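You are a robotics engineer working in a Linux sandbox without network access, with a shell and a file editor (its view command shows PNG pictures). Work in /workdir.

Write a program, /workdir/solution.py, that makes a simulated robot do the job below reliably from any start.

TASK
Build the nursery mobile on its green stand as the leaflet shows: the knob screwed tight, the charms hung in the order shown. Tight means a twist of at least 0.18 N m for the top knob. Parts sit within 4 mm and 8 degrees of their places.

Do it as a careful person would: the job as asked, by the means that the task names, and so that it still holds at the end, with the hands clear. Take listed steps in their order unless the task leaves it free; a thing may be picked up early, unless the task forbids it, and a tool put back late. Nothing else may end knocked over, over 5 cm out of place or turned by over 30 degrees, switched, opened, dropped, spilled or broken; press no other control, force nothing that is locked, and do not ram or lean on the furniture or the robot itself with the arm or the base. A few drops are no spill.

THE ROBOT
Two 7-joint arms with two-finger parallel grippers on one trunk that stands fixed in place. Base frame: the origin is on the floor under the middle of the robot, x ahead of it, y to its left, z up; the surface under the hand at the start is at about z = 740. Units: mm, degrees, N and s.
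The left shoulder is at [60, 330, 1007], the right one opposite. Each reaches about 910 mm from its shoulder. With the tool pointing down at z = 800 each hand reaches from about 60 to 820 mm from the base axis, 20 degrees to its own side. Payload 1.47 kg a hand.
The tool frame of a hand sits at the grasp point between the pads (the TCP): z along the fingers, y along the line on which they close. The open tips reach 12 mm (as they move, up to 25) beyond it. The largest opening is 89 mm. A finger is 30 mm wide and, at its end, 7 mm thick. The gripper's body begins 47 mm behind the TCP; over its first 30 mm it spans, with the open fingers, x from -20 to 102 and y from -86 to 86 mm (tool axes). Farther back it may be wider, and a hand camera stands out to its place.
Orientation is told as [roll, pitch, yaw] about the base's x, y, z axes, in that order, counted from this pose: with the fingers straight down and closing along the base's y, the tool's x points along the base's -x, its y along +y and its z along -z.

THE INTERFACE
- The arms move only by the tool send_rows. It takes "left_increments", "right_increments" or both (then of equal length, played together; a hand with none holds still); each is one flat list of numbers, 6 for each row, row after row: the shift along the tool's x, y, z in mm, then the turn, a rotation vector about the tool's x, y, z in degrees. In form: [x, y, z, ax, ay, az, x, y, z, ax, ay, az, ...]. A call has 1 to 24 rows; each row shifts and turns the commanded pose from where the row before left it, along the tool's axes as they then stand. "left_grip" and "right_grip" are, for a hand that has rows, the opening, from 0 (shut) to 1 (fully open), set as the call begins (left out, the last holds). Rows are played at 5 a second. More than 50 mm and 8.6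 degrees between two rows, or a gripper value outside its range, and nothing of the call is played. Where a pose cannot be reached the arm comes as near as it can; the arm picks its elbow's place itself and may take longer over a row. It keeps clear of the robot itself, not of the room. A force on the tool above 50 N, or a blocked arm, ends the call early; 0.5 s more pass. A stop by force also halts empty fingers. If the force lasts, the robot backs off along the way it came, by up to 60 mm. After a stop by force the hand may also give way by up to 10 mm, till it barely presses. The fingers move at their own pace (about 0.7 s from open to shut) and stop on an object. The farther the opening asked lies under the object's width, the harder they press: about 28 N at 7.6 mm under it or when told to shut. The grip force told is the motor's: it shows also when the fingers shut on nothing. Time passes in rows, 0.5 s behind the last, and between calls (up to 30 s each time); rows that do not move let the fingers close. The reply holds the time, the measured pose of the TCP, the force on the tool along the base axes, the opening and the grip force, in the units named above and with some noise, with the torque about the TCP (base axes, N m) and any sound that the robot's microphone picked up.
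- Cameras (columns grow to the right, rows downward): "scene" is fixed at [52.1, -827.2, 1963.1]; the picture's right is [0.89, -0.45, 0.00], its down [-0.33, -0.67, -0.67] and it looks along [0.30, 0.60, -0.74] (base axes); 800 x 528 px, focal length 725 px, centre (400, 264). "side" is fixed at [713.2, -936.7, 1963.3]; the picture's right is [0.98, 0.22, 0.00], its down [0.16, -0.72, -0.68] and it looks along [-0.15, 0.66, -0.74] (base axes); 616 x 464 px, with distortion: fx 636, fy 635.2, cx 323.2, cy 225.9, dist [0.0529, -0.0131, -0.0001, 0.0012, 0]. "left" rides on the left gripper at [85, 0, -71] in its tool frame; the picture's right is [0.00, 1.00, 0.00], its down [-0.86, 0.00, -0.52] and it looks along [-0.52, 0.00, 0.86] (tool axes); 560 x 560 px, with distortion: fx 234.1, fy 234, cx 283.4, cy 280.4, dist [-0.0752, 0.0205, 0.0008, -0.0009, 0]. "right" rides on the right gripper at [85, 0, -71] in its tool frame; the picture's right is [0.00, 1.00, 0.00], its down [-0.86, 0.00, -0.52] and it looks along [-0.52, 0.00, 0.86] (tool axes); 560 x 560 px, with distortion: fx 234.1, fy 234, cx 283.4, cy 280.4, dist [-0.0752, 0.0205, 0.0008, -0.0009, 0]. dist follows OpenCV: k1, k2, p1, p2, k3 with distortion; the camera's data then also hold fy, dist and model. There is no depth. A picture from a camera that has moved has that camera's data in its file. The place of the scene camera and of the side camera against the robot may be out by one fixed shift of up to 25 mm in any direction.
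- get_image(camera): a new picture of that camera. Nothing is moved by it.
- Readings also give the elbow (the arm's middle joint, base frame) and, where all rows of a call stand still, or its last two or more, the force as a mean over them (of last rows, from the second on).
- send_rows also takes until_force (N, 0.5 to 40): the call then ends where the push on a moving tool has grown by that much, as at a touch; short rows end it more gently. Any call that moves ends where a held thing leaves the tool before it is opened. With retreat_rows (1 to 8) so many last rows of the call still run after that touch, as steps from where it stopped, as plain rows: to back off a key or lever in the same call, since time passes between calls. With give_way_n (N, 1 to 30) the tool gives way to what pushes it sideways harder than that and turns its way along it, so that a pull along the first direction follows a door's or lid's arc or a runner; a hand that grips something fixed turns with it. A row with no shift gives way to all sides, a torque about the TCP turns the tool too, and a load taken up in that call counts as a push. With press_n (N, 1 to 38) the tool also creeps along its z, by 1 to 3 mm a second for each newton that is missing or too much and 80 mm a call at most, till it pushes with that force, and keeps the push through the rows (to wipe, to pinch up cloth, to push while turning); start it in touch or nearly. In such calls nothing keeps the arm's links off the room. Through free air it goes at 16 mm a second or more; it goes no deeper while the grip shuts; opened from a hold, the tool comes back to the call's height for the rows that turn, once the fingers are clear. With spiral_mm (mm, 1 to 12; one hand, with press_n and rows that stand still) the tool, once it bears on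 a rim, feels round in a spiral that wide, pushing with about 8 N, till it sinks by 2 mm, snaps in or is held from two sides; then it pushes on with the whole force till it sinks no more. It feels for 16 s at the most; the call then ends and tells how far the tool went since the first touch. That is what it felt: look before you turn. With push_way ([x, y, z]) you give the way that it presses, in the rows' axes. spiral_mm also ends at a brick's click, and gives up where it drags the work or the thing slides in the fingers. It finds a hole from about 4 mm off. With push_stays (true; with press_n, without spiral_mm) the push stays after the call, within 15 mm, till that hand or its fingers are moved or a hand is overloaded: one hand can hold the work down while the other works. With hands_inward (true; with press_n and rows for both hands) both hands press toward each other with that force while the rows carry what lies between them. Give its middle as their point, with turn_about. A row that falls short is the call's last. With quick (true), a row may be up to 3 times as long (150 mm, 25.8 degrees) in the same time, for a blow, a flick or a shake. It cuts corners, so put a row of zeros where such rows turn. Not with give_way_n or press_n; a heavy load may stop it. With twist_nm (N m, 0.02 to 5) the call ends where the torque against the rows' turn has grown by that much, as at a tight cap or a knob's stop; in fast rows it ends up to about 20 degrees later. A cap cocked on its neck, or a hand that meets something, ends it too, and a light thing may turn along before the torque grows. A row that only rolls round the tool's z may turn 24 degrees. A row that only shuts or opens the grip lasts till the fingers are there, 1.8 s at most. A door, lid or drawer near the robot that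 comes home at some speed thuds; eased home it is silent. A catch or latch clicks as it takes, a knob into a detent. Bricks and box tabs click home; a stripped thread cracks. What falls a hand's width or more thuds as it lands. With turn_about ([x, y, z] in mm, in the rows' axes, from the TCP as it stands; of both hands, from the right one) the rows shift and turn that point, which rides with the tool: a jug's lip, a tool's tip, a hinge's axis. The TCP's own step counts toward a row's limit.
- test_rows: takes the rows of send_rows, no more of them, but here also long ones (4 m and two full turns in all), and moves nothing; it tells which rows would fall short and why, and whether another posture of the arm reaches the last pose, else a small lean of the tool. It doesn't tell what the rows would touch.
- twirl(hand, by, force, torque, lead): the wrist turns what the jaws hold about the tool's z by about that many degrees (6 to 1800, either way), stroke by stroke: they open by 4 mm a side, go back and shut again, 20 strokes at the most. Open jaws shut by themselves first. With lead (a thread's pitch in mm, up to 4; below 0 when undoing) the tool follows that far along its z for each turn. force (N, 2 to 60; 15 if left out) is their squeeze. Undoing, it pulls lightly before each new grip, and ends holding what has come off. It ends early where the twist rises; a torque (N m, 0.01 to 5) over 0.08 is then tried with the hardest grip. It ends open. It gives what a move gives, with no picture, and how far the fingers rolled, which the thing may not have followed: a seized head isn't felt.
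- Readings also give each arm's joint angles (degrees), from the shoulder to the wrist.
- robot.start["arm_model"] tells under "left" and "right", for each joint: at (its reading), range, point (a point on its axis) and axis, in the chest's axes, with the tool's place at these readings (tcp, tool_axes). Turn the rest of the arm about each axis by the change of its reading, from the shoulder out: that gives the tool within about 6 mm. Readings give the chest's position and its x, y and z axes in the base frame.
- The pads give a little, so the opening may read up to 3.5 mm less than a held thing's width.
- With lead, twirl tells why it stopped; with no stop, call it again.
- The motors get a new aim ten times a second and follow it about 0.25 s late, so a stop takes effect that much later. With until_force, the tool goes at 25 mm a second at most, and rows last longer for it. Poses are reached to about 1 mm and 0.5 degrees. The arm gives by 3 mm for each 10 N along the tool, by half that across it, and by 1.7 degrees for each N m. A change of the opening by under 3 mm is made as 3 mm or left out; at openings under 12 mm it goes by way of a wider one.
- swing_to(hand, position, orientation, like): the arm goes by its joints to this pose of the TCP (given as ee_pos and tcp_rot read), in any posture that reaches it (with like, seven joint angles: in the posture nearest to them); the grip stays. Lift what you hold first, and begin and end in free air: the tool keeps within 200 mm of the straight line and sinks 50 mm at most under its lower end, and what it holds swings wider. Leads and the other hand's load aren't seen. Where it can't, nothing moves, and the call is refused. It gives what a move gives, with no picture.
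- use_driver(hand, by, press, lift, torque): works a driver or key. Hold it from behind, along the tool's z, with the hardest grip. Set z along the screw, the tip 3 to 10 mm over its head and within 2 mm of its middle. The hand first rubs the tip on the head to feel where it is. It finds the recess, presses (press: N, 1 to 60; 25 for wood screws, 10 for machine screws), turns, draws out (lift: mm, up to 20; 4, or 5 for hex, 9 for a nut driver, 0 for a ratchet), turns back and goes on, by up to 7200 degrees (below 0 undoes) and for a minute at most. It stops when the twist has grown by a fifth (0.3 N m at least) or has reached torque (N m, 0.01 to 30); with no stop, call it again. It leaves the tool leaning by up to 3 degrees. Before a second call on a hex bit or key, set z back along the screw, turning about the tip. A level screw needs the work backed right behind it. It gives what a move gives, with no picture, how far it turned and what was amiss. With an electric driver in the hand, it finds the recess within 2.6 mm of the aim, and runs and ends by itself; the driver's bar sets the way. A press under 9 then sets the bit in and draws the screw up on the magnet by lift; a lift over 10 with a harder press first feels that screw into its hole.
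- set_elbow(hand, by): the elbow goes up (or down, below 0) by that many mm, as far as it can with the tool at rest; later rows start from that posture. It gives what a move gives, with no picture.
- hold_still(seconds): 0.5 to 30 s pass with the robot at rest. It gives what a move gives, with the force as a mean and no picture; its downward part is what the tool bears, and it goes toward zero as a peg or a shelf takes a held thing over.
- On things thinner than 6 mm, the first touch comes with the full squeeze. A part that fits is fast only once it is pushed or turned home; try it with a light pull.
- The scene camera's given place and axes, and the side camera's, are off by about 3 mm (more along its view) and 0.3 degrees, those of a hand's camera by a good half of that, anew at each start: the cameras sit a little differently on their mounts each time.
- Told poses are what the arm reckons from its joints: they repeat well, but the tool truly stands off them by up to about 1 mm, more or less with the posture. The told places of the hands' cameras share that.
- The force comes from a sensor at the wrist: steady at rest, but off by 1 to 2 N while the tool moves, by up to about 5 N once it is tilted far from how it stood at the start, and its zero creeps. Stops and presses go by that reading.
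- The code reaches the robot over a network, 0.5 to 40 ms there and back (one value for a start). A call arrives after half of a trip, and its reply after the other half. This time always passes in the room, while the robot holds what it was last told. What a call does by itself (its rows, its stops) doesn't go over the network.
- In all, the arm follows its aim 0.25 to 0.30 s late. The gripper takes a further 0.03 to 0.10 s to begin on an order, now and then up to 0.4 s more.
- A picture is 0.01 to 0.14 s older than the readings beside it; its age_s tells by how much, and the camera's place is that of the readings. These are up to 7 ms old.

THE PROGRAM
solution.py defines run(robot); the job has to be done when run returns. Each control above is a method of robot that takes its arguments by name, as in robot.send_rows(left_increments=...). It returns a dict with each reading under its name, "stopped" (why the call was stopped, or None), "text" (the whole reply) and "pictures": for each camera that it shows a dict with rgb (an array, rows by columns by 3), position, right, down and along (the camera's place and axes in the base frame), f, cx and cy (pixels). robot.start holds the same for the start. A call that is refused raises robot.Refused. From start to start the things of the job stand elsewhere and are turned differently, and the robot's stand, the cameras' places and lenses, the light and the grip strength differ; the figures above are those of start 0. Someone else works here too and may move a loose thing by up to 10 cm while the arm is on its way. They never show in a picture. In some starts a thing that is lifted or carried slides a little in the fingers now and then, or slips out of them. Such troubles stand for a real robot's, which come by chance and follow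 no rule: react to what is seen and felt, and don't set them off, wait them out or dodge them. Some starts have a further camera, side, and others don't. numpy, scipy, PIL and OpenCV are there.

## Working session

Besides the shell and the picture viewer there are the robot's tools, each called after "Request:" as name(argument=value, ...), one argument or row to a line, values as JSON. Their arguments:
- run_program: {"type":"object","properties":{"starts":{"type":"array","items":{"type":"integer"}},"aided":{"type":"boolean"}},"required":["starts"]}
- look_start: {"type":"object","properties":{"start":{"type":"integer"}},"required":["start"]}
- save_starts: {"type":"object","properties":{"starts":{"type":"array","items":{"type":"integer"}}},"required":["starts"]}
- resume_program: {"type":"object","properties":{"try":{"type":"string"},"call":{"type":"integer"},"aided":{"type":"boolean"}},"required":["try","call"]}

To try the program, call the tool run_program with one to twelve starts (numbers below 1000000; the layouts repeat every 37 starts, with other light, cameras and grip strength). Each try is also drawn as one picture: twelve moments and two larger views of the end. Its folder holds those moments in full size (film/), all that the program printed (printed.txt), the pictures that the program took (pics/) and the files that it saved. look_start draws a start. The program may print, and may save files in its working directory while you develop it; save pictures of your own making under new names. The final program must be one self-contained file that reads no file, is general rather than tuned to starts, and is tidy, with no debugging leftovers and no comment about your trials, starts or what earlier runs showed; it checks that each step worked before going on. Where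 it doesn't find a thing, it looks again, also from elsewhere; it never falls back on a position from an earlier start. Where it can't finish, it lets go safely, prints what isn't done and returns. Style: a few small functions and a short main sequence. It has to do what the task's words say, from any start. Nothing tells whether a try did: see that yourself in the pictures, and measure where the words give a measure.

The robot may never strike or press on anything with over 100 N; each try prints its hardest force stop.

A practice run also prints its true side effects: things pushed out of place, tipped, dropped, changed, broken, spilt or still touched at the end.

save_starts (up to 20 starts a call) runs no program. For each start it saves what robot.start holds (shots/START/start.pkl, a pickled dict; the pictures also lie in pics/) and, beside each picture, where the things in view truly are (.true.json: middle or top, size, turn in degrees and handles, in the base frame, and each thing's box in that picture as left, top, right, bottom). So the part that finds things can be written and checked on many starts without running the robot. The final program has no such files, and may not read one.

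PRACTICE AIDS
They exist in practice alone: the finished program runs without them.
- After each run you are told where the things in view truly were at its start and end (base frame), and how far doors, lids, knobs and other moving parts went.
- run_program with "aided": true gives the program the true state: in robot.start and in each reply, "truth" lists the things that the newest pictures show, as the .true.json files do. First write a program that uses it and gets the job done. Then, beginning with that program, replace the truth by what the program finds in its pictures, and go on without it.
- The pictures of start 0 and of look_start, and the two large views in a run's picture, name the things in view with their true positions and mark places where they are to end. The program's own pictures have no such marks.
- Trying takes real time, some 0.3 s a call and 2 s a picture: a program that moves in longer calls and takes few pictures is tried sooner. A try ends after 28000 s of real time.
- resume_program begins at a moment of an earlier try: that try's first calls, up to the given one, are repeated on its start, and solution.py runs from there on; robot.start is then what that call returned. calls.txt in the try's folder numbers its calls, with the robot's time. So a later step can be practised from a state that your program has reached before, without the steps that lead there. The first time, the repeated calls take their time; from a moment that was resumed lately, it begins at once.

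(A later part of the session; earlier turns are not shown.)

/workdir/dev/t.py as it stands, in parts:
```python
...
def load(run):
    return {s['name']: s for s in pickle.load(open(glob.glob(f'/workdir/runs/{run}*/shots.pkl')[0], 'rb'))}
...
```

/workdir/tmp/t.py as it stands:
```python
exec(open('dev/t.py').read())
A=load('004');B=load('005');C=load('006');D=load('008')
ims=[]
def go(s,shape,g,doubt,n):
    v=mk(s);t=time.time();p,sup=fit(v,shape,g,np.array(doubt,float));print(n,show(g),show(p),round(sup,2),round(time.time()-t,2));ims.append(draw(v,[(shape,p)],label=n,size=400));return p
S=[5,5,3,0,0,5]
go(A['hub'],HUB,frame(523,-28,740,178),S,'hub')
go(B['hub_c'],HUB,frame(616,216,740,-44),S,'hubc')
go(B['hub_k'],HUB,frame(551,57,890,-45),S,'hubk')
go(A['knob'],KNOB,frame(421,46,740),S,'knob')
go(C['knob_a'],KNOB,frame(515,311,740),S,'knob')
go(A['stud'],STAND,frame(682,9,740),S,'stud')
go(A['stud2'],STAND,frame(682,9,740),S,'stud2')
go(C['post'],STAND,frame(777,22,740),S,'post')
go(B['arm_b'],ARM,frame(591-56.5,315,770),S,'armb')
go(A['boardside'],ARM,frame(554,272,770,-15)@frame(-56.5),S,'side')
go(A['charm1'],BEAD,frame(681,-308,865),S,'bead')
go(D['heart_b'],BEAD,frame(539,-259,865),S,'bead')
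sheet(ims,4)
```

View /workdir/tmp/a.png

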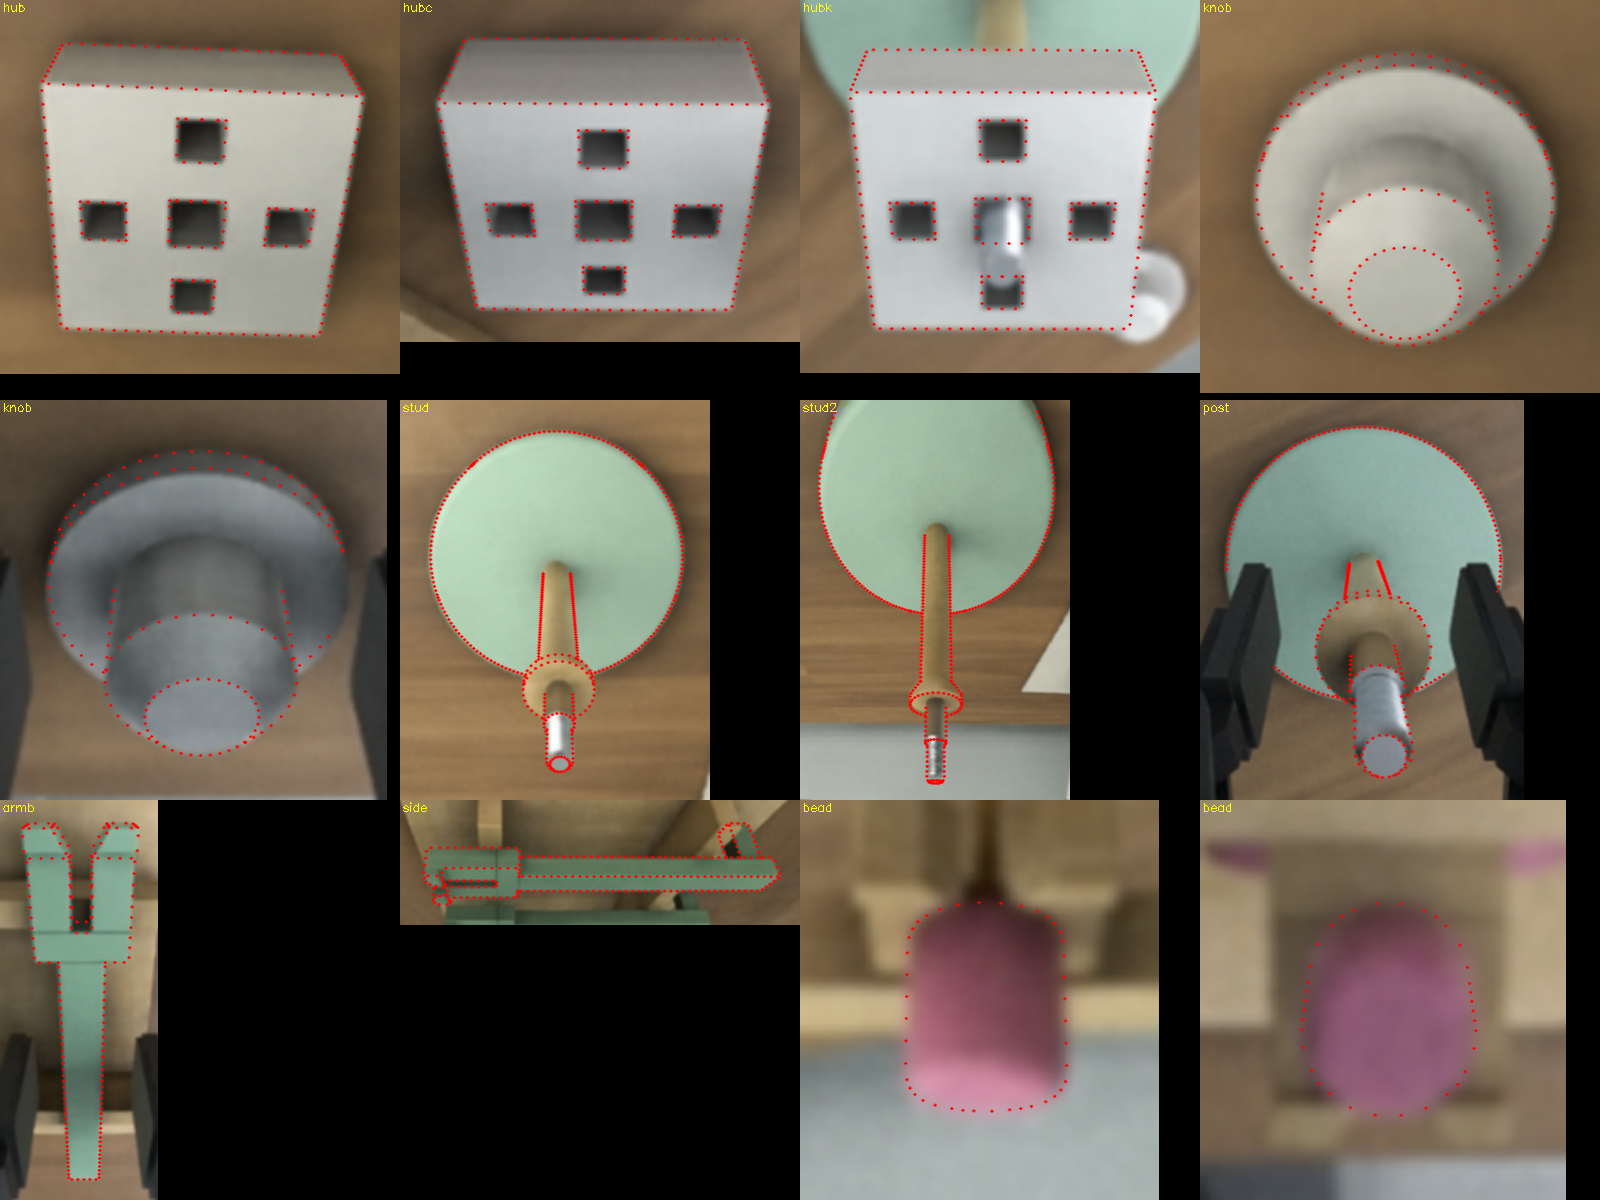

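```bash
cd /workdir; ls; ls dev runs; cat dev/p1_geometry.py dev/p2_parts.py dev/p3_vision.py dev/t.py
```

```text
dev
pics
runs
shots
solution.py
start0
tmp
dev:
base.py
e1.py
e2.py
e3.py
e4.py
e5.py
mont.py
p1_geometry.py
p2_parts.py
p3_vision.py
t.py
vis0.py

runs:
003_start3
004_start3
005_start12
006_start13
007_start13
008_start13
"""Builds the nursery mobile: hub on the post, four arms, top knob, four charms.

Parts are found with the hand cameras: a colour template gives a first guess and the edges of a
3-D model refine it. Poses are 4 x 4 matrices in the base frame; units are mm, degrees and N.
"""
from itertools import product

import cv2
import numpy as np
from scipy.ndimage import distance_transform_edt, map_coordinates
from scipy.spatial import ConvexHull
from scipy.spatial.transform import Rotation

TABLE = 740.0
inv = np.linalg.inv


# ---------------------------------------------------------------- poses

def frame(x=0.0, y=0.0, z=0.0, yaw=0.0, pitch=0.0, roll=0.0):
    pose = np.eye(4)
    pose[:3, :3] = Rotation.from_euler('xyz', [roll, pitch, yaw], degrees=True).as_matrix()
    pose[:3, 3] = x, y, z
    return pose


def apply(pose, points):
    return np.asarray(points, float) @ pose[:3, :3].T + pose[:3, 3]


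def yaw_of(pose):
    """Heading of a frame, read from its y axis so that a pitch leaves it unchanged."""
    return np.degrees(np.arctan2(-pose[0, 1], pose[1, 1]))


def wrap(angle, period=360.0):
    return (angle + period / 2) % period - period / 2


def angle_between(a, b):
    return np.degrees(np.arccos(np.clip(np.dot(a, b), -1, 1)))


def tool(point, heading, lean=0.0):
    """Tool pose with the camera's side towards heading and the fingers leaning that way."""
    return frame(*point, heading, -lean, 180)


# ---------------------------------------------------------------- shapes

def box(xs, ys, zs):
    return np.array(list(product(xs, ys, zs)), float)


def circle(radius, x=0.0, y=0.0, count=20):
    a = np.arange(count) * 2 * np.pi / count
    return np.c_[x + radius * np.cos(a), y + radius * np.sin(a)]


def lathe(*profile):
    """Convex solid of revolution about z from (radius, height) pairs."""
    count = int(np.clip(2.5 * max(r for r, _ in profile), 20, 56))
    return np.vstack([np.c_[circle(r, count=count), np.full(count, z)] for r, z in profile])


def plate(outline):
    """Convex piece of a charm's 8 mm plate from its (y, z) outline."""
    return np.array([[x, y, z] for x in (-4, 4) for y, z in outline], float)


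def hull_edges(solid):
    """Rows of point, tangent and the two face normals, sampled along a solid's edges."""
    hull = ConvexHull(solid)
    normals = hull.equations[:, :3]
    rows = []
    for i, neighbours in enumerate(hull.neighbors):
        for k, j in enumerate(neighbours):
            if j > i and normals[i] @ normals[j] < 0.99999:
                a, b = solid[np.delete(hull.simplices[i], k)]
                length = np.linalg.norm(b - a)
                count = int(max(1, round(length / 2.5)))
                rows += [np.r_[a + (b - a) * (s + 0.5) / count, (b - a) / length, normals[i], normals[j]]
                         for s in range(count)]
    return np.array(rows).reshape(-1, 4, 3)


class Shape:
    """A union of convex solids, with flat marks on it, and samples along its edges."""

    def __init__(self, solids, marks=()):
        self.solids, self.marks = list(solids), list(marks)
        self.planes = [np.unique(ConvexHull(s).equations.round(5), axis=0) for s in self.solids]
        edges = [self.exposed(hull_edges(s), k) for k, s in enumerate(self.solids)]
        self.edges = np.vstack(edges + [hull_edges(m) for m in self.marks])

    def exposed(self, edges, own):
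        """Drops the seams, where one of an edge's faces lies against another solid."""
        point, _, a, b = edges.transpose(1, 0, 2)
        buried = np.zeros(len(edges), bool)
        for k, planes in enumerate(self.planes):
            for probe in (point + 0.3 * a - 0.2 * b, point + 0.3 * b - 0.2 * a):
                buried |= (k != own) & (probe @ planes[:, :3].T + planes[:, 3] < 0).all(1)
        return edges[~buried]

    def hides(self, points, eye, margin):
        """Which points are hidden from the eye by the solids, grown by margin."""
        hidden = np.zeros(len(points), bool)
        for planes in self.planes:
            start = points @ planes[:, :3].T + planes[:, 3] - margin
            rate = (eye - points) @ planes[:, :3].T
            crossing = -start / np.where(abs(rate) < 1e-9, 1e-9, rate)
            enters = np.where(rate < 0, crossing, 0).max(1).clip(0)
            leaves = np.where(rate >= 0, crossing, 1).min(1).clip(None, 1)
            hidden |= enters < leaves
        return hidden

    def outline(self, eye):
        """Points and tangents of the creases and contours that the eye sees."""
        point, tangent, a, b = self.edges.transpose(1, 0, 2)
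        front_a, front_b = (((eye - point) * n).sum(1) > 0 for n in (a, b))
        keep = (front_a != front_b) | (front_a & ((a * b).sum(1) < 0.8))
        point, tangent = point[keep], tangent[keep]
        keep = ~self.hides(point, eye, -0.25)
        return point[keep], tangent[keep]


def square(x, y, half, z):
    return box((x - half, x + half), (y - half, y + half), (z - 0.05, z + 0.05))


def arm_solids():
    solids = [box((-7, 88), (-6, 6), (0, 8)), box((88, 96), (-12, 12), (0, 8)), box((-4, 4), (-4, 4), (-17, 0))]
    for s in (-1, 1):
        tip = [(114, 2.5 * s), (114, 12 * s), (120, 12 * s), (120, 6 * s)]
        solids += [box((96, 114), (2.5 * s, 12 * s), (0, 8)),
                   np.array([(x, y, z) for x, y in tip for z in (0, 11)], float)]
    return solids


STAND = Shape([lathe((75, 0), (75, 17), (74.3, 19), (73, 20.3), (71, 21)), lathe((8, 21), (8, 137)),
               lathe((8, 137), (13, 145), (13, 150)), lathe((5, 150), (5, 170), (4, 171)),
               lathe((4, 171), (4, 187.5), (3, 189))])
HUB = Shape([box((-28, 28), (-28, 28), (0, 22))],
            [square(0, 0, 5.3, 22)] + [square(x, y, 4.3, 22) for x, y in circle(18, count=4)])
ARM = Shape(arm_solids())
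KNOB = Shape([lathe((25, 0), (25, 5)), lathe((14, 5), (14, 25), (8, 31))])
BEAD = Shape([lathe((6, 0), (7, 0.3), (7.7, 1), (8, 2), (8, 16), (7.7, 17), (7, 17.7), (6, 18))])


# ---------------------------------------------------------------- vision

CAMERA = frame(85, 0, -71) @ frame(pitch=-31.13) @ frame(yaw=90)    # the hand camera in the tool frame


def tip_reach(opening):
    """How far the fingertips stand beyond the TCP; the fingers swing on 55 mm links."""
    return np.sqrt(55 ** 2 - (opening / 2 - 8.5) ** 2) - 30


def fingers(opening):
    tip, half = tip_reach(opening), opening / 2
    return Shape([box((-15, 15), (s * half, s * (half + 7)), (tip - 45, tip)) for s in (-1, 1)]
                 + [box((-12, 12), (s * (half + 5), s * (half + 22)), (-50, tip - 18)) for s in (-1, 1)])


class View:
    """A hand camera's picture, its pose, and the things known to stand in front of it."""

    def __init__(self, picture, offset, opening):
        self.eye = frame(*picture['position'])
        axes = np.array([picture['right'], picture['down'], picture['along']]).T
        self.eye[:3, :3] = Rotation.from_matrix(axes).as_matrix()
        self.tool = self.eye @ inv(CAMERA)
        self.eye[:3, 3] += self.tool[:3, :3] @ offset
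        self.focal = np.array([picture['f'], picture.get('fy', picture['f'])])
        self.centre = np.array([picture['cx'], picture['cy']])
        self.distortion = picture.get('dist', np.zeros(5))
        self.rgb = cv2.GaussianBlur(picture['rgb'].astype(np.float32) / 255, (0, 0), 0.7)
        self.lab = cv2.cvtColor(self.rgb, cv2.COLOR_RGB2Lab)
        self.covers = [(fingers(opening), self.tool)]

    def project(self, points):
        local = (points - self.eye[:3, 3]) @ self.eye[:3, :3]
        x, y = np.moveaxis(local[..., :2] / np.maximum(local[..., 2:], 1e-3), -1, 0).clip(-3, 3)
        k1, k2, p1, p2, k3 = self.distortion
        r = x * x + y * y
        gain = 1 + r * (k1 + r * (k2 + r * k3))
        return np.stack([x * gain + 2 * p1 * x * y + p2 * (r + 2 * x * x),
                         y * gain + p1 * (r + 2 * y * y) + 2 * p2 * x * y], -1) * self.focal + self.centre

    def shows(self, points, covers=()):
        """Which points lie in the picture, above the gripper's body and behind nothing known."""
        u, v = self.project(points).T
        seen = (u > 6) & (u < self.rgb.shape[1] - 6) & (v > 6) & (v < self.centre[1] + 0.66 * self.focal[1])
        for shape, pose in [*self.covers, *covers]:
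            back = inv(pose)
            seen[seen] = ~shape.hides(apply(back, points[seen]), apply(back, self.eye[:3, 3]), 1.0)
        return seen

    def edge_offsets(self, points, tangents, spread):
        """For model edge samples: pixel normals, offsets to the picture's edges and their contrast."""
        pixel = self.project(points)
        along = self.project(points + 0.5 * tangents) - pixel
        along /= np.linalg.norm(along, axis=1, keepdims=True) + 1e-9
        normal = along[:, ::-1] * (1, -1)
        steps = np.arange(-2 * spread - 2, 2 * spread + 2.1, 0.5)
        profile = 0
        for side in (-1, 0, 1):
            grid = ((pixel + side * along)[:, None] + steps[:, None] * normal[:, None]).astype(np.float32)
            profile = profile + cv2.remap(self.lab, grid, None, cv2.INTER_CUBIC) / 3
        slope = np.linalg.norm(profile[:, 3:] - profile[:, :-3], axis=2) / 1.5
        before, middle, after = slope[:, :-2], slope[:, 1:-1], slope[:, 2:]
        where = steps[1:-4] + 0.75 + 0.25 * (before - after) / np.minimum(before - 2 * middle + after, -1e-6)
        merit = ((middle >= before) & (middle > after)) * np.tanh(middle / 6) * np.exp(-(where / spread) ** 2 / 2)
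        best = np.arange(len(points)), merit.argmax(1)
        return normal, where[best].clip(-20, 20), middle[best] * (merit[best] > 0)


def nudged(pose, change, axes):
    """The pose shifted and turned about its own origin by six numbers given in these axes."""
    new = pose.copy()
    new[:3, :3] = Rotation.from_rotvec(axes @ change[3:], degrees=True).as_matrix() @ pose[:3, :3]
    new[:3, 3] += axes @ change[:3]
    return new


def fit(view, shape, guess, doubt, axes=np.eye(3), covers=(), spread=4.0):
    """Moves a shape from a guess, doubted by six deviations, onto the picture's edges.

    Returns the pose and the share of its visible edges that the picture bears out.
    """
    change, support = np.zeros(6), 0.0
    stiffness = np.diag(1 / np.maximum(doubt, 1e-3) ** 2)
    for step, width in enumerate(np.geomspace(spread, 1.0, 9)):
        pose = nudged(guess, change, axes)
        if step % 3 == 0:
            points, tangents = shape.outline(apply(inv(pose), view.eye[:3, 3]))
            seen = view.shows(apply(pose, points), covers)
            points, tangents = points[seen], tangents[seen]
            if len(points) < 10:
                return guess, 0.0
        world = apply(pose, points)
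        normal, offset, contrast = view.edge_offsets(world, tangents @ pose[:3, :3].T, width)
        pixel = view.project(world)
        slopes = np.array([((view.project(apply(nudged(guess, change + d, axes), points)) - pixel) * normal).sum(1)
                           for d in 0.1 * np.eye(6)]) * 10
        weight = np.tanh(contrast / 6) / (1 + (offset / width * 2) ** 2) * 300 / max(len(points), 40)
        change += np.linalg.solve(slopes * weight @ slopes.T + stiffness, slopes @ (weight * offset) - stiffness @ change)
        support = np.mean((contrast > 1.5) & (abs(offset) < 0.9))
    return nudged(guess, change, axes), support
import pickle,sys,time,glob,json
for f in sorted(glob.glob('/workdir/dev/p[1-4]_*.py')): exec(open(f).read())
np.set_printoptions(suppress=True,precision=2,linewidth=200)
def load(run):
    return {s['name']: s for s in pickle.load(open(glob.glob(f'/workdir/runs/{run}*/shots.pkl')[0], 'rb'))}
def mk(s,off=(0,0,0)):
    r=s['read'];p=s['pic']['position']
    h=min(('left','right'),key=lambda h:np.linalg.norm(np.array(r[h+'_ee_pos'])-p))
    return View(s['pic'],np.array(off,float),r[h+'_gripper_width'])
def draw(v,items,k=3,pad=14,label='',size=None):
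    pts=[]
    for shape,pose in items:
        p,_=shape.outline(apply(inv(pose),v.eye[:3,3])); w=apply(pose,p); s=v.shows(w); pts.append(v.project(w[s]))
    a=np.vstack(pts)
    if len(a)==0: a=np.array([[100,100.],[400,400]])
    lo=np.maximum(a.min(0).astype(int)-pad,0);hi=np.minimum(a.max(0).astype(int)+pad,560)
    if size: k=min(size/(hi-lo))
    im=cv2.resize((v.rgb[lo[1]:hi[1],lo[0]:hi[0]]*255).astype(np.uint8),None,fx=k,fy=k,interpolation=cv2.INTER_CUBIC)
    for q in a: cv2.circle(im,tuple((((q-lo+.5)*k-.5)*16).round().astype(int)),14,(255,0,0),-1,cv2.LINE_AA,4)
    cv2.putText(im,label,(2,11),0,0.4,(255,255,0),1)
    return im
def sheet(ims,cols,fn='/workdir/tmp/a.png'):
    h=max(i.shape[0] for i in ims);w=max(i.shape[1] for i in ims)
    W=np.zeros((h*((len(ims)+cols-1)//cols),w*cols,3),np.uint8)
    for k,i in enumerate(ims): W[k//cols*h:k//cols*h+i.shape[0],k%cols*w:k%cols*w+i.shape[1]]=i
    cv2.imwrite(fn,W[...,::-1])
def show(p): return np.r_[p[:3,3],Rotation.from_matrix(p[:3,:3]).as_euler('xyz',degrees=True)[::-1]]
```

```bash
cd /workdir; cat dev/base.py; cat dev/e5.py; cat dev/vis0.py dev/mont.py
```

```text
import numpy as np, cv2, pickle
from scipy.spatial.transform import Rotation as Rot
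R0 = np.diag([-1.0, 1.0, -1.0])
def rot(rpy): return Rot.from_euler('xyz', rpy, degrees=True).as_matrix() @ R0
def down(yaw): return rot([0, 0, yaw])
def rpy(R): return Rot.from_matrix(R @ R0).as_euler('xyz', degrees=True)
def vec(a): return np.array([np.cos(np.radians(a)), np.sin(np.radians(a)), 0.0])
UP = np.array([0, 0, 1.0])
CAM = np.array([85.0, 0, -71]); ALONG = np.array([-0.517, 0, 0.856])
class Dev:
    def __init__(s, robot):
        s.r = robot; s.last = robot.start; s.T = {}; s.note(robot.start); s.n = 0; s.shots = []
    def note(s, rep):
        if 'left_ee_pos' in rep or 'right_ee_pos' in rep: s.last = {**s.last, **rep}
        t = rep.get('truth')
        if t:
            if isinstance(t, dict): t = t.get('things', t)
            arms = [x for x in t if x['name'] == 'mobile arm']
            for x in t: s.T[x['name']] = x
            if arms: s.T['arms'] = arms
        return rep
    def pose(s, h): return np.array(s.last[h + '_ee_pos'], float), rot(s.last[h + '_tcp_rot'])
    def rows(s, p, R, p1, R1, step=40, turn=8):
        rv = Rot.from_matrix(R.T @ R1).as_rotvec(degrees=True)
        n = int(max(1, np.ceil(np.linalg.norm(p1 - p) / step), np.ceil(np.linalg.norm(rv) / turn)))
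        out = []
        for i in range(n):
            Ri = R @ Rot.from_rotvec(rv * i / n, degrees=True).as_matrix()
            out.append(list(Ri.T @ (p1 - p) / n) + list(rv / n))
        return out
    def send(s, h, rows, grip=None, **k):
        for i in range(0, len(rows), 24):
            a = {h + '_increments': [float(v) for r in rows[i:i + 24] for v in r]}
            if grip is not None: a[h + '_grip'] = float(grip)
            rep = s.note(s.r.send_rows(**a, **k))
            if rep['stopped']: print('STOP', rep['stopped'][:110]); break
        return rep
    def go(s, h, p1, R1=None, step=40, turn=8, grip=None, **k):
        p, R = s.pose(h)
        R1 = R if R1 is None else R1
        p1 = np.array(p1, float)
        rep = s.send(h, s.rows(p, R, p1, R1, step, turn), grip, **k)
        p, R = s.pose(h)
        if k or rep['stopped'] or np.abs(p - p1).max() > 2: print('go', h, p1.round(1), 'err', (p - p1).round(1), 'F', rep[h + '_contact_force'], 'J', np.round(rep[h + '_joint angles']), 't', rep['time_s'])
        return rep
    def swing(s, h, p1, R1, like=None):
        k = {} if like is None else dict(like=like)
        try:
            rep = s.note(s.r.swing_to(hand=h, position=[float(v) for v in p1], orientation=[float(v) for v in rpy(R1)], **k))
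        except s.r.Refused as e:
            print('refused', e); return None
        p, R = s.pose(h)
        print('swing', h, np.round(p1, 1), rpy(R1).round(1), 'err', (p - p1).round(1), 'J', np.round(rep[h + '_joint angles']), 't', rep['time_s'], rep['stopped'])
        return rep
    def pic(s, h, name):
        rep = s.note(s.r.get_image(camera=h))
        P = rep['pictures'][h]
        s.shots.append(dict(name=name, pic=P, truth=rep.get('truth'), read={k: v for k, v in s.last.items() if k not in ('pictures', 'truth')}))
        return P
    def save(s):
        pickle.dump(s.shots, open('shots.pkl', 'wb'))
    def view(s, h, target, R, dist, name, swing=False):
        p = np.array(target, float) - R @ (CAM + ALONG * dist)
        if swing:
            if s.swing(h, p, R) is None: return
        else: s.go(h, p, R)
        return s.pic(h, name)
class Kin:
    def __init__(s, start, h):
        m = start['arm_model'][h]
        C = np.array(start['chest axes'], float).T; c = np.array(start['chest position'], float)
        s.at = np.array(m['at']); s.lim = np.array(m['range'])
        s.pt = np.array(m['point']) @ C.T + c
        s.ax = np.array(m['axis']) @ C.T; s.ax /= np.linalg.norm(s.ax, axis=1)[:, None]
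        s.tcp = C @ m['tcp'] + c; s.R = Rot.from_matrix(C @ np.array(m['tool_axes']).T).as_matrix()
        s.side = 1 if h == 'left' else -1
    def fk(s, q):
        M = Rot.from_rotvec(s.ax * (np.array(q) - s.at)[:, None], degrees=True).as_matrix()
        R = np.eye(3); t = np.zeros(3); P = []; A = []
        for i in range(7):
            P.append(R @ s.pt[i] + t); A.append(R @ s.ax[i])
            t = t + R @ (s.pt[i] - M[i] @ s.pt[i]); R = R @ M[i]
        return R @ s.tcp + t, R @ s.R, np.array(P), np.array(A)
    def ik(s, p, R, q3=0.0, q0=None):
        d = np.array(p) - s.pt[0]; az = np.degrees(np.arctan2(d[1], d[0]))
        q = np.array([-s.side * az - q3, 10, q3, 95, 0, 75, 0.0]) if q0 is None else np.array(q0, float)
        if q0 is None:
            Rq = s.fk(q)[1]; a = s.fk(q)[3][6]
            q[6] = np.degrees(np.arctan2(np.cross(Rq[:, 1], R[:, 1]) @ a, Rq[:, 1] @ R[:, 1]))
        for it in range(60):
            pq, Rq, P, A = s.fk(q)
            e = np.r_[p - pq, 200 * Rot.from_matrix(R @ Rq.T).as_rotvec()]
            if np.linalg.norm(e) < 0.2: return q
            J = np.vstack([np.cross(A, pq - P).T, 200 * A.T]); J[:, 2] = 0
            dq = np.degrees(J.T @ np.linalg.solve(J @ J.T + 100 * np.eye(6), e))
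            q += dq * min(1, 20 / np.abs(dq).max())
        return None
def tool(head, tilt=0): return rot([0, tilt, head + 180])
def wrap(a): return (a + 180) % 360 - 180
class Dev2(Dev):
    def __init__(s, robot):
        Dev.__init__(s, robot)
        st = robot.start
        if 'arm_model' not in st: st = pickle.load(open('/workdir/shots/%d/start.pkl' % START, 'rb'))
        s.K = {h: Kin(st, h) for h in ('left', 'right')}
    def jump(s, h, p, R):
        q = s.K[h].ik(np.array(p, float), R)
        return s.swing(h, p, R, None if q is None else [float(v) for v in q])
    def grip(s, h, w):
        rep = s.send(h, [[0] * 6], grip=w / 89)
        print('grip', h, w, rep[h + '_gripper_width'], rep[h + '_finger_force'], rep[h + '_contact_force'], rep['time_s'])
    def still(s, h, t=0.6):
        rep = s.note(s.r.hold_still(seconds=t)); print('still', rep[h + '_ee_pos'], rep[h + '_contact_force'], rep[h + '_torque'])
    def tell(s, *names):
        for n in names:
            for x in s.last.get('truth', []):
                if x['name'] == n and (n != 'mobile arm' or x['centre'][2] > 780): print('   truth', n, x['centre'], x['yaw'], x['tilt'], x['foot_top_z'])
    def say(s, rep):
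        print('  |', ' | '.join(l for l in rep['text'].split('\n') if not l.startswith(('right_', 'chest', 'left_elbow', 'left_joint', 'left joints', 'left_tcp'))))
    def settle(s, h, p, R):
        for i in range(3):
            s.go(h, p, R)
            if np.abs(s.pose(h)[0] - p).max() < 0.35: break
np.set_printoptions(suppress=True, precision=1)
START = 13
def run(robot):
    d = Dev2(robot); T = d.T; L = 'left'; Rr = 'right'
    Z = lambda p, z: np.array([p[0], p[1], z], float)
    try:
        d.grip(L, 0)
        for tw in (0.15, 0.22, 0.3):
            d.still(L)
            rep = d.send(L, [[0, 0, 0, 0, 0, 1.0]] * 24, twist_nm=tw); print(rep['left_tcp_rot'], rep['left_torque']); d.pic(L, 'tq'); d.tell('top knob', 'mobile stand')
            d.grip(L, 40); d.still(L); d.grip(L, 0)
        d.grip(L, 45)
        p, R = d.pose(L); d.go(L, Z(p, 1020)); d.pic(L, 'x'); d.jump(L, [450, 400, 1050], tool(0))
        c = Z(T['mobile hub']['centre'], 0); F = T['mobile hub']['yaw']
        for name, A in (('heart', F + 180), ('star', F - 90)):
            b = Z([x for x in robot.start['truth'] + list(T.values())[:0] if x['name'] == name + ' charm'][0]['centre'], 877) if 0 else Z({'heart': (539, -259), 'star': (539, -325)}[name], 877)
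            R = tool(0, 15); off = -20 * R[:, 2]
            d.go(Rr, b + off + [0, 0, 120], R, grip=36 / 89); d.pic(Rr, name + '_a'); d.go(Rr, b + off + [0, 0, 25], R); d.pic(Rr, name + '_b')
            d.settle(Rr, b + off, R); d.grip(Rr, 0); d.pic(Rr, name + '_c')
            d.go(Rr, b + off + [0, 0, 6], R); d.go(Rr, b + off + [-32, 0, 6], R, step=8, until_force=4); d.go(Rr, b + off + [-40, 0, 200], R); d.pic(Rr, name + '_d'); d.tell(name + ' charm', 'charm stand')
            R = tool(F, 15); off = -20 * R[:, 2]
            seat = Z(c + 120 * vec(A), 934) + off; out = seat + vec(A) * 60
            d.go(Rr, out + [0, 0, 140], R); d.go(Rr, out + [0, 0, 6], R); d.pic(Rr, name + '_e')
            d.settle(Rr, seat + vec(A) * 28 + [0, 0, 6], R); d.pic(Rr, name + '_f')
            d.go(Rr, seat + [0, 0, 6], R, step=4, until_force=4); d.pic(Rr, name + '_g')
            d.go(Rr, seat + [0, 0, -2], R, step=2, until_force=3); d.pic(Rr, name + '_h'); d.tell(name + ' charm')
            d.grip(Rr, 30); d.go(Rr, d.pose(Rr)[0] + [0, 0, 50]); d.pic(Rr, name + '_i'); d.tell(name + ' charm', 'mobile hub')
            d.go(Rr, d.pose(Rr)[0] + [0, 0, 40])
    finally:
        d.save()
exec(open('/workdir/dev/base.py').read())
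from scipy.optimize import least_squares
from scipy.ndimage import map_coordinates
np.set_printoptions(suppress=True,precision=2,linewidth=200)
class View:
    def __init__(s, P, shift=(0,0,0)):
        s.rgb = P['rgb']; s.R = Rot.from_matrix(np.array([P['right'], P['down'], P['along']])).as_matrix()
        s.t = np.array(P['position'], float); s.f = np.array([P['f'], P.get('fy', P['f'])]); s.c = np.array([P['cx'], P['cy']]); s.d = np.array(P.get('dist', np.zeros(5)), float)
        M = Rot.from_matrix(np.array([[0,1,0],[-.856,0,-.517],[-.517,0,.856]])).as_matrix()
        s.Rt = s.R.T @ M; s.pt = s.t - s.Rt @ CAM
        s.t = s.t + s.Rt @ np.array(shift,float)
        s.img = s.rgb.astype(np.float32)
    def project(s, X):
        q = (np.asarray(X,float) - s.t) @ s.R.T; x = q[..., 0] / q[..., 2]; y = q[..., 1] / q[..., 2]; r = x * x + y * y; k1, k2, p1, p2, k3 = s.d
        g = 1 + r * (k1 + r * (k2 + r * k3))
        return np.stack([x * g + 2 * p1 * x * y + p2 * (r + 2 * x * x), y * g + p1 * (r + 2 * y * y) + 2 * p2 * x * y], -1) * s.f + s.c
    def ray(s, uv):
        K = np.array([[s.f[0], 0, s.c[0]], [0, s.f[1], s.c[1]], [0, 0, 1]])
        n = cv2.undistortPointsIter(np.array(uv, float).reshape(-1, 1, 2), K, s.d, None, None, (3, 30, 1e-4)).reshape(-1, 2)
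        return np.c_[n, np.ones(len(n))] @ s.R
    def on(s, uv, z):
        d = s.ray(uv); return s.t + d * ((z - s.t[2]) / d[:, 2])[:, None]
    def plane(s, o, a, b, ra, rb, k):
        A, B = np.meshgrid(np.arange(ra[0], ra[1], 1 / k), np.arange(rb[1], rb[0], -1 / k))
        uv = s.project(np.array(o) + A[..., None] * a + B[..., None] * b).astype(np.float32)
        im = cv2.remap(s.rgb, uv[..., 0], uv[..., 1], cv2.INTER_CUBIC)
        for x in range(int(np.ceil(ra[0]/5))*5, ra[1], 5):
            u=int((x-ra[0])*k); cv2.line(im,(u,0),(u,10 if x%10==0 else 5),(255,0,0),1)
            if x%10==0: cv2.putText(im,str(x),(u-8,22),0,0.35,(255,0,0),1)
        for y in range(int(np.ceil(rb[0]/5))*5, rb[1], 5):
            u=int((rb[1]-y)*k); cv2.line(im,(0,u),(10 if y%10==0 else 5,u),(255,0,0),1)
            if y%10==0: cv2.putText(im,str(y),(12,u+4),0,0.35,(255,0,0),1)
        return im
def load(run):
    return {s['name']: s for s in pickle.load(open(f'/workdir/runs/{run}/shots.pkl', 'rb'))}
def stack(ims,fn,vert=True):
    if vert:
        w=max(i.shape[1] for i in ims); W=np.vstack([np.pad(i,((0,3),(0,w-i.shape[1]),(0,0))) for i in ims])
    else:
        w=max(i.shape[0] for i in ims); W=np.hstack([np.pad(i,((0,w-i.shape[0]),(0,3),(0,0))) for i in ims])
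    if fn: cv2.imwrite(fn,W[...,::-1])
    return W
import sys,pickle,numpy as np,cv2
def mont(ims,cols,fn,scale=1):
    ims=[cv2.resize(i,None,fx=scale,fy=scale,interpolation=cv2.INTER_CUBIC if scale>1 else cv2.INTER_AREA) for i in ims]
    h=max(i.shape[0] for i in ims);w=max(i.shape[1] for i in ims)
    W=np.zeros((h*((len(ims)+cols-1)//cols),w*cols,3),np.uint8)
    for k,i in enumerate(ims): W[k//cols*h:k//cols*h+i.shape[0],k%cols*w:k%cols*w+i.shape[1]]=i
    cv2.imwrite(fn,W[...,::-1])
if __name__=='__main__':
    S=pickle.load(open(f'runs/{sys.argv[1]}/shots.pkl','rb'))
    names=sys.argv[2].split(',');cols=int(sys.argv[3]);sc=float(sys.argv[4])
    box=[int(v) for v in sys.argv[5].split(',')] if len(sys.argv)>5 else [0,0,560,450]
    ims=[]
    for n in names:
        for s in S:
            if s['name']==n or (n.endswith('*') and s['name'].startswith(n[:-1])):
                im=s['pic']['rgb'][box[1]:box[3],box[0]:box[2]]
                if len(sys.argv)>6: im=im[::-1,::-1]
                im=np.ascontiguousarray(im); cv2.putText(im,s['name'],(2,10),0,0.35,(255,0,0),1); ims.append(im)
    mont(ims,cols,'tmp/a.png',sc)
```

View /workdir/start0/pics/000_scene.png

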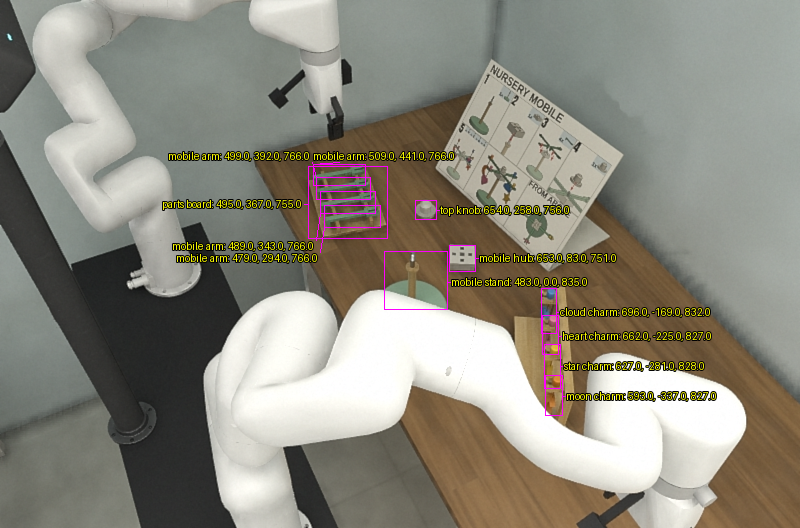

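```bash
cd /workdir; for r in 004_start3 005_start12 006_start13 008_start13; do python -c "
import pickle
S=pickle.load(open('runs/$r/shots.pkl','rb')); print('$r',[s['name'] for s in S])"; done; cat dev/e3.py dev/e4.py; python -c "
import json
t=json.load(open('shots/13/pics/000_scene.true.json'))
print(json.dumps(t)[:3500])"
```

```text
004_start3 ['leaf', 'leaf2', 'leaf3', 'leaf4', 'leaf5', 'board', 'boardtop', 'boardside', 'knob', 'hub', 'stud', 'stud2', 'charm1', 'charm2', 'charm3', 'charm4']
005_start12 ['hub_a', 'hub_b', 'hub_c', 'hub_d', 'hub_e', 'hub_f', 'hub_g', 'hub_h', 'hub_i', 'hub_j', 'hub_k', 'arm_a', 'arm_b', 'arm_c', 'arm_d', 'peg_a', 'peg_b', 'peg_c', 'peg_d', 'arm_e']
006_start13 ['post', 'post2', 'hub', 'arm0_a', 'arm0_b', 'arm0_c', 'arm1_a', 'arm1_b', 'arm1_c', 'arm2_a', 'arm2_b', 'arm2_c', 'arm3_a', 'arm3_b', 'arm3_c', 'knob_a', 'knob_b', 'knob_c', 'knob_d', 'knob_e']
008_start13 ['tq', 'tq', 'tq', 'x', 'heart_a', 'heart_b', 'heart_c', 'heart_d', 'heart_e', 'heart_f', 'heart_g', 'heart_h', 'heart_i', 'star_a', 'star_b', 'star_c', 'star_d', 'star_e', 'star_f', 'star_g', 'star_h', 'star_i']
START = 13
def run(robot):
    d = Dev2(robot); T = d.T; L = 'left'; Rr = 'right'
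    Z = lambda p, z: np.array([p[0], p[1], z], float)
    try:
        d.jump(L, [480, 300, 1050], tool(0)); d.jump(Rr, [480, -350, 1050], tool(0))
        st = Z(T['mobile stand']['centre'], 0); R = tool(-23, 30); g = Z(st, 868) - 12 * R[:, 2]
        d.go(L, Z(g - 80 * R[:, 2], 1000), R, grip=.6); d.go(L, g - 80 * R[:, 2], R); d.go(L, g, R); d.pic(L, 'post'); d.still(L); d.grip(L, 0)
        d.go(L, g + [0, 0, 15]); d.still(L); d.tell('mobile stand')
        new = np.array([640, 130, 0]); g = g + new - st
        d.go(L, g + [0, 0, 15], step=25); d.go(L, g - [0, 0, 3], step=3, until_force=8); d.grip(L, 50); d.go(L, g - 80 * R[:, 2]); d.pic(L, 'post2'); d.tell('mobile stand')
        d.go(L, Z(g - 80 * R[:, 2], 1000))
        st = Z(T['mobile stand']['centre'], 0)
        hb = np.array(T['mobile hub']['centre']); H = T['mobile hub']['yaw']
        d.go(L, Z(hb, 1000), tool(H), grip=1); d.go(L, Z(hb, 768.5)); d.grip(L, 0); d.go(L, Z(hb, 1000))
        F = 0
        d.go(L, Z(st, 980), tool(F)); d.settle(L, Z(st, 965), tool(F)); d.go(L, Z(st, 905), step=4, until_force=4)
        d.say(d.send(L, [[0] * 6] * 5, press_n=8, spiral_mm=3)); d.grip(L, 80); d.go(L, Z(st, 980)); d.pic(L, 'hub'); d.tell('mobile hub', 'mobile stand')
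        arms = sorted([x for x in robot.start['truth'] if x['name'] == 'mobile arm'], key=lambda x: x['centre'][1])
        for k, a in enumerate(arms):
            c = np.array(a['centre']); H = a['yaw']; g = c - 15 * vec(H)
            d.go(L, Z(g, 1010), tool(H), grip=34 / 89); d.go(L, Z(g, 830)); d.settle(L, Z(g, 791), tool(H)); d.grip(L, 0); d.go(L, Z(g, 1010))
            A = T['mobile hub']['yaw']; want = F + [0, 90, -90, -180][k]; A = want + (A - want + 45) % 90 - 45
            hc = Z(T['mobile hub']['centre'], 0)
            g = hc + vec(A) * (18 + 41.5)
            d.go(L, Z(g, 1010), tool((A + H) / 2)); d.go(L, Z(g, 980), tool(A)); d.settle(L, Z(g, 956), tool(A)); d.pic(L, 'arm%d_a' % k); d.tell('mobile arm')
            d.go(L, Z(g, 930), step=3, until_force=4); d.tell('mobile arm')
            d.say(d.send(L, [[0] * 6] * 5, press_n=8, spiral_mm=3)); d.pic(L, 'arm%d_b' % k)
            d.grip(L, 34); d.go(L, Z(g, 1010)); d.pic(L, 'arm%d_c' % k); d.tell('mobile hub', 'mobile stand', 'mobile arm')
            d.go(L, Z(g, 1010), tool((A + H) / 2))
        kn = np.array(T['top knob']['centre'])
        d.go(L, Z(kn, 1010), tool(0), grip=.6); d.go(L, Z(kn, 830)); d.settle(L, Z(kn, 773), tool(0)); d.pic(L, 'knob_a'); d.grip(L, 0); d.go(L, Z(kn, 1010)); d.pic(L, 'knob_b'); d.tell('top knob')
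        st = Z(T['mobile stand']['centre'], 0)
        d.go(L, Z(st, 1000), tool(0)); d.pic(L, 'knob_c'); d.settle(L, Z(st, 968), tool(0)); d.pic(L, 'knob_d'); d.tell('top knob')
        d.go(L, Z(st, 945), step=2, until_force=4); d.pic(L, 'knob_e'); d.tell('top knob')
    finally:
        d.save()
START = 13
def run(robot):
    print([k for k in robot.start])
    d = Dev2(robot); T = d.T; L = 'left'; Rr = 'right'
    Z = lambda p, z: np.array([p[0], p[1], z], float)
    try:
        d.still(L)
        for i in range(8):
            rep = d.note(robot.twirl(hand=L, by=360, torque=0.25, lead=1.5)); d.say(rep); d.pic(L, 'tw%d' % i); d.tell('top knob', 'mobile hub', 'mobile stand')
            if rep['stopped']: break
    finally:
        d.save()
{"time_s": 0.0, "things": [{"name": "mobile stand", "centre": [777.0, 22.0, 835.0], "size": [150.0, 150.0, 189.0], "yaw": 149.0, "tilt": 0, "foot_top_z": [740.0, 929.0], "box": [435, 206, 510, 309]}, {"name": "mobile hub", "centre": [533.0, 23.0, 751.0], "size": [56.0, 56.0, 22.0], "yaw": -54.0, "tilt": 0, "foot_top_z": [740.0, 762.0], "box": [334, 288, 375, 322]}, {"name": "mobile arm", "centre": [777.0, 350.0, 766.0], "size": [127.0, 24.0, 29.0], "yaw": -27.0, "tilt": 0, "foot_top_z": [752.0, 781.0], "box": [392, 189, 447, 200]}, {"name": "mobile arm", "centre": [755.0, 305.0, 766.0], "size": [127.0, 24.0, 29.0], "yaw": -27.0, "tilt": 0, "foot_top_z": [752.0, 781.0], "box": [389, 199, 445, 211]}, {"name": "mobile arm", "centre": [732.0, 260.0, 766.0], "size": [127.0, 24.0, 29.0], "yaw": -27.0, "tilt": 0, "foot_top_z": [752.0, 781.0], "box": [385, 211, 442, 223]}, {"name": "mobile arm", "centre": [710.0, 216.0, 766.0], "size": [127.0, 24.0, 29.0], "yaw": -27.0, "tilt": 0, "foot_top_z": [752.0, 781.0], "box": [381, 223, 440, 235]},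 {"name": "star charm", "centre": [539.0, -325.0, 828.0], "size": [55.0, 16.0, 109.0], "yaw": -90.0, "tilt": 0, "foot_top_z": [774.0, 883.0], "box": [407, 375, 421, 437]}, {"name": "cloud charm", "centre": [539.0, -193.0, 832.0], "size": [60.0, 16.0, 102.0], "yaw": -90.0, "tilt": 0, "foot_top_z": [781.0, 883.0], "box": [382, 319, 398, 377]}, {"name": "moon charm", "centre": [539.0, -390.0, 827.0], "size": [39.0, 16.0, 112.0], "yaw": -90.0, "tilt": 0, "foot_top_z": [771.0, 883.0], "box": [422, 407, 437, 471]}, {"name": "heart charm", "centre": [539.0, -259.0, 827.0], "size": [52.0, 16.0, 111.0], "yaw": -90.0, "tilt": 0, "foot_top_z": [772.0, 883.0], "box": [394, 346, 407, 399]}, {"name": "top knob", "centre": [515.0, 311.0, 756.0], "size": [50.0, 50.0, 31.0], "yaw": -58.0, "tilt": 0, "foot_top_z": [740.0, 771.0], "box": [303, 219, 326, 239]}, {"name": "charm stand", "centre": [529.0, -292.0, 804.0], "size": [90.0, 270.0, 128.0], "yaw": -180.0, "tilt": 0, "foot_top_z": [740.0, 868.0], "box": [354, 316, 459, 503]}]}
```

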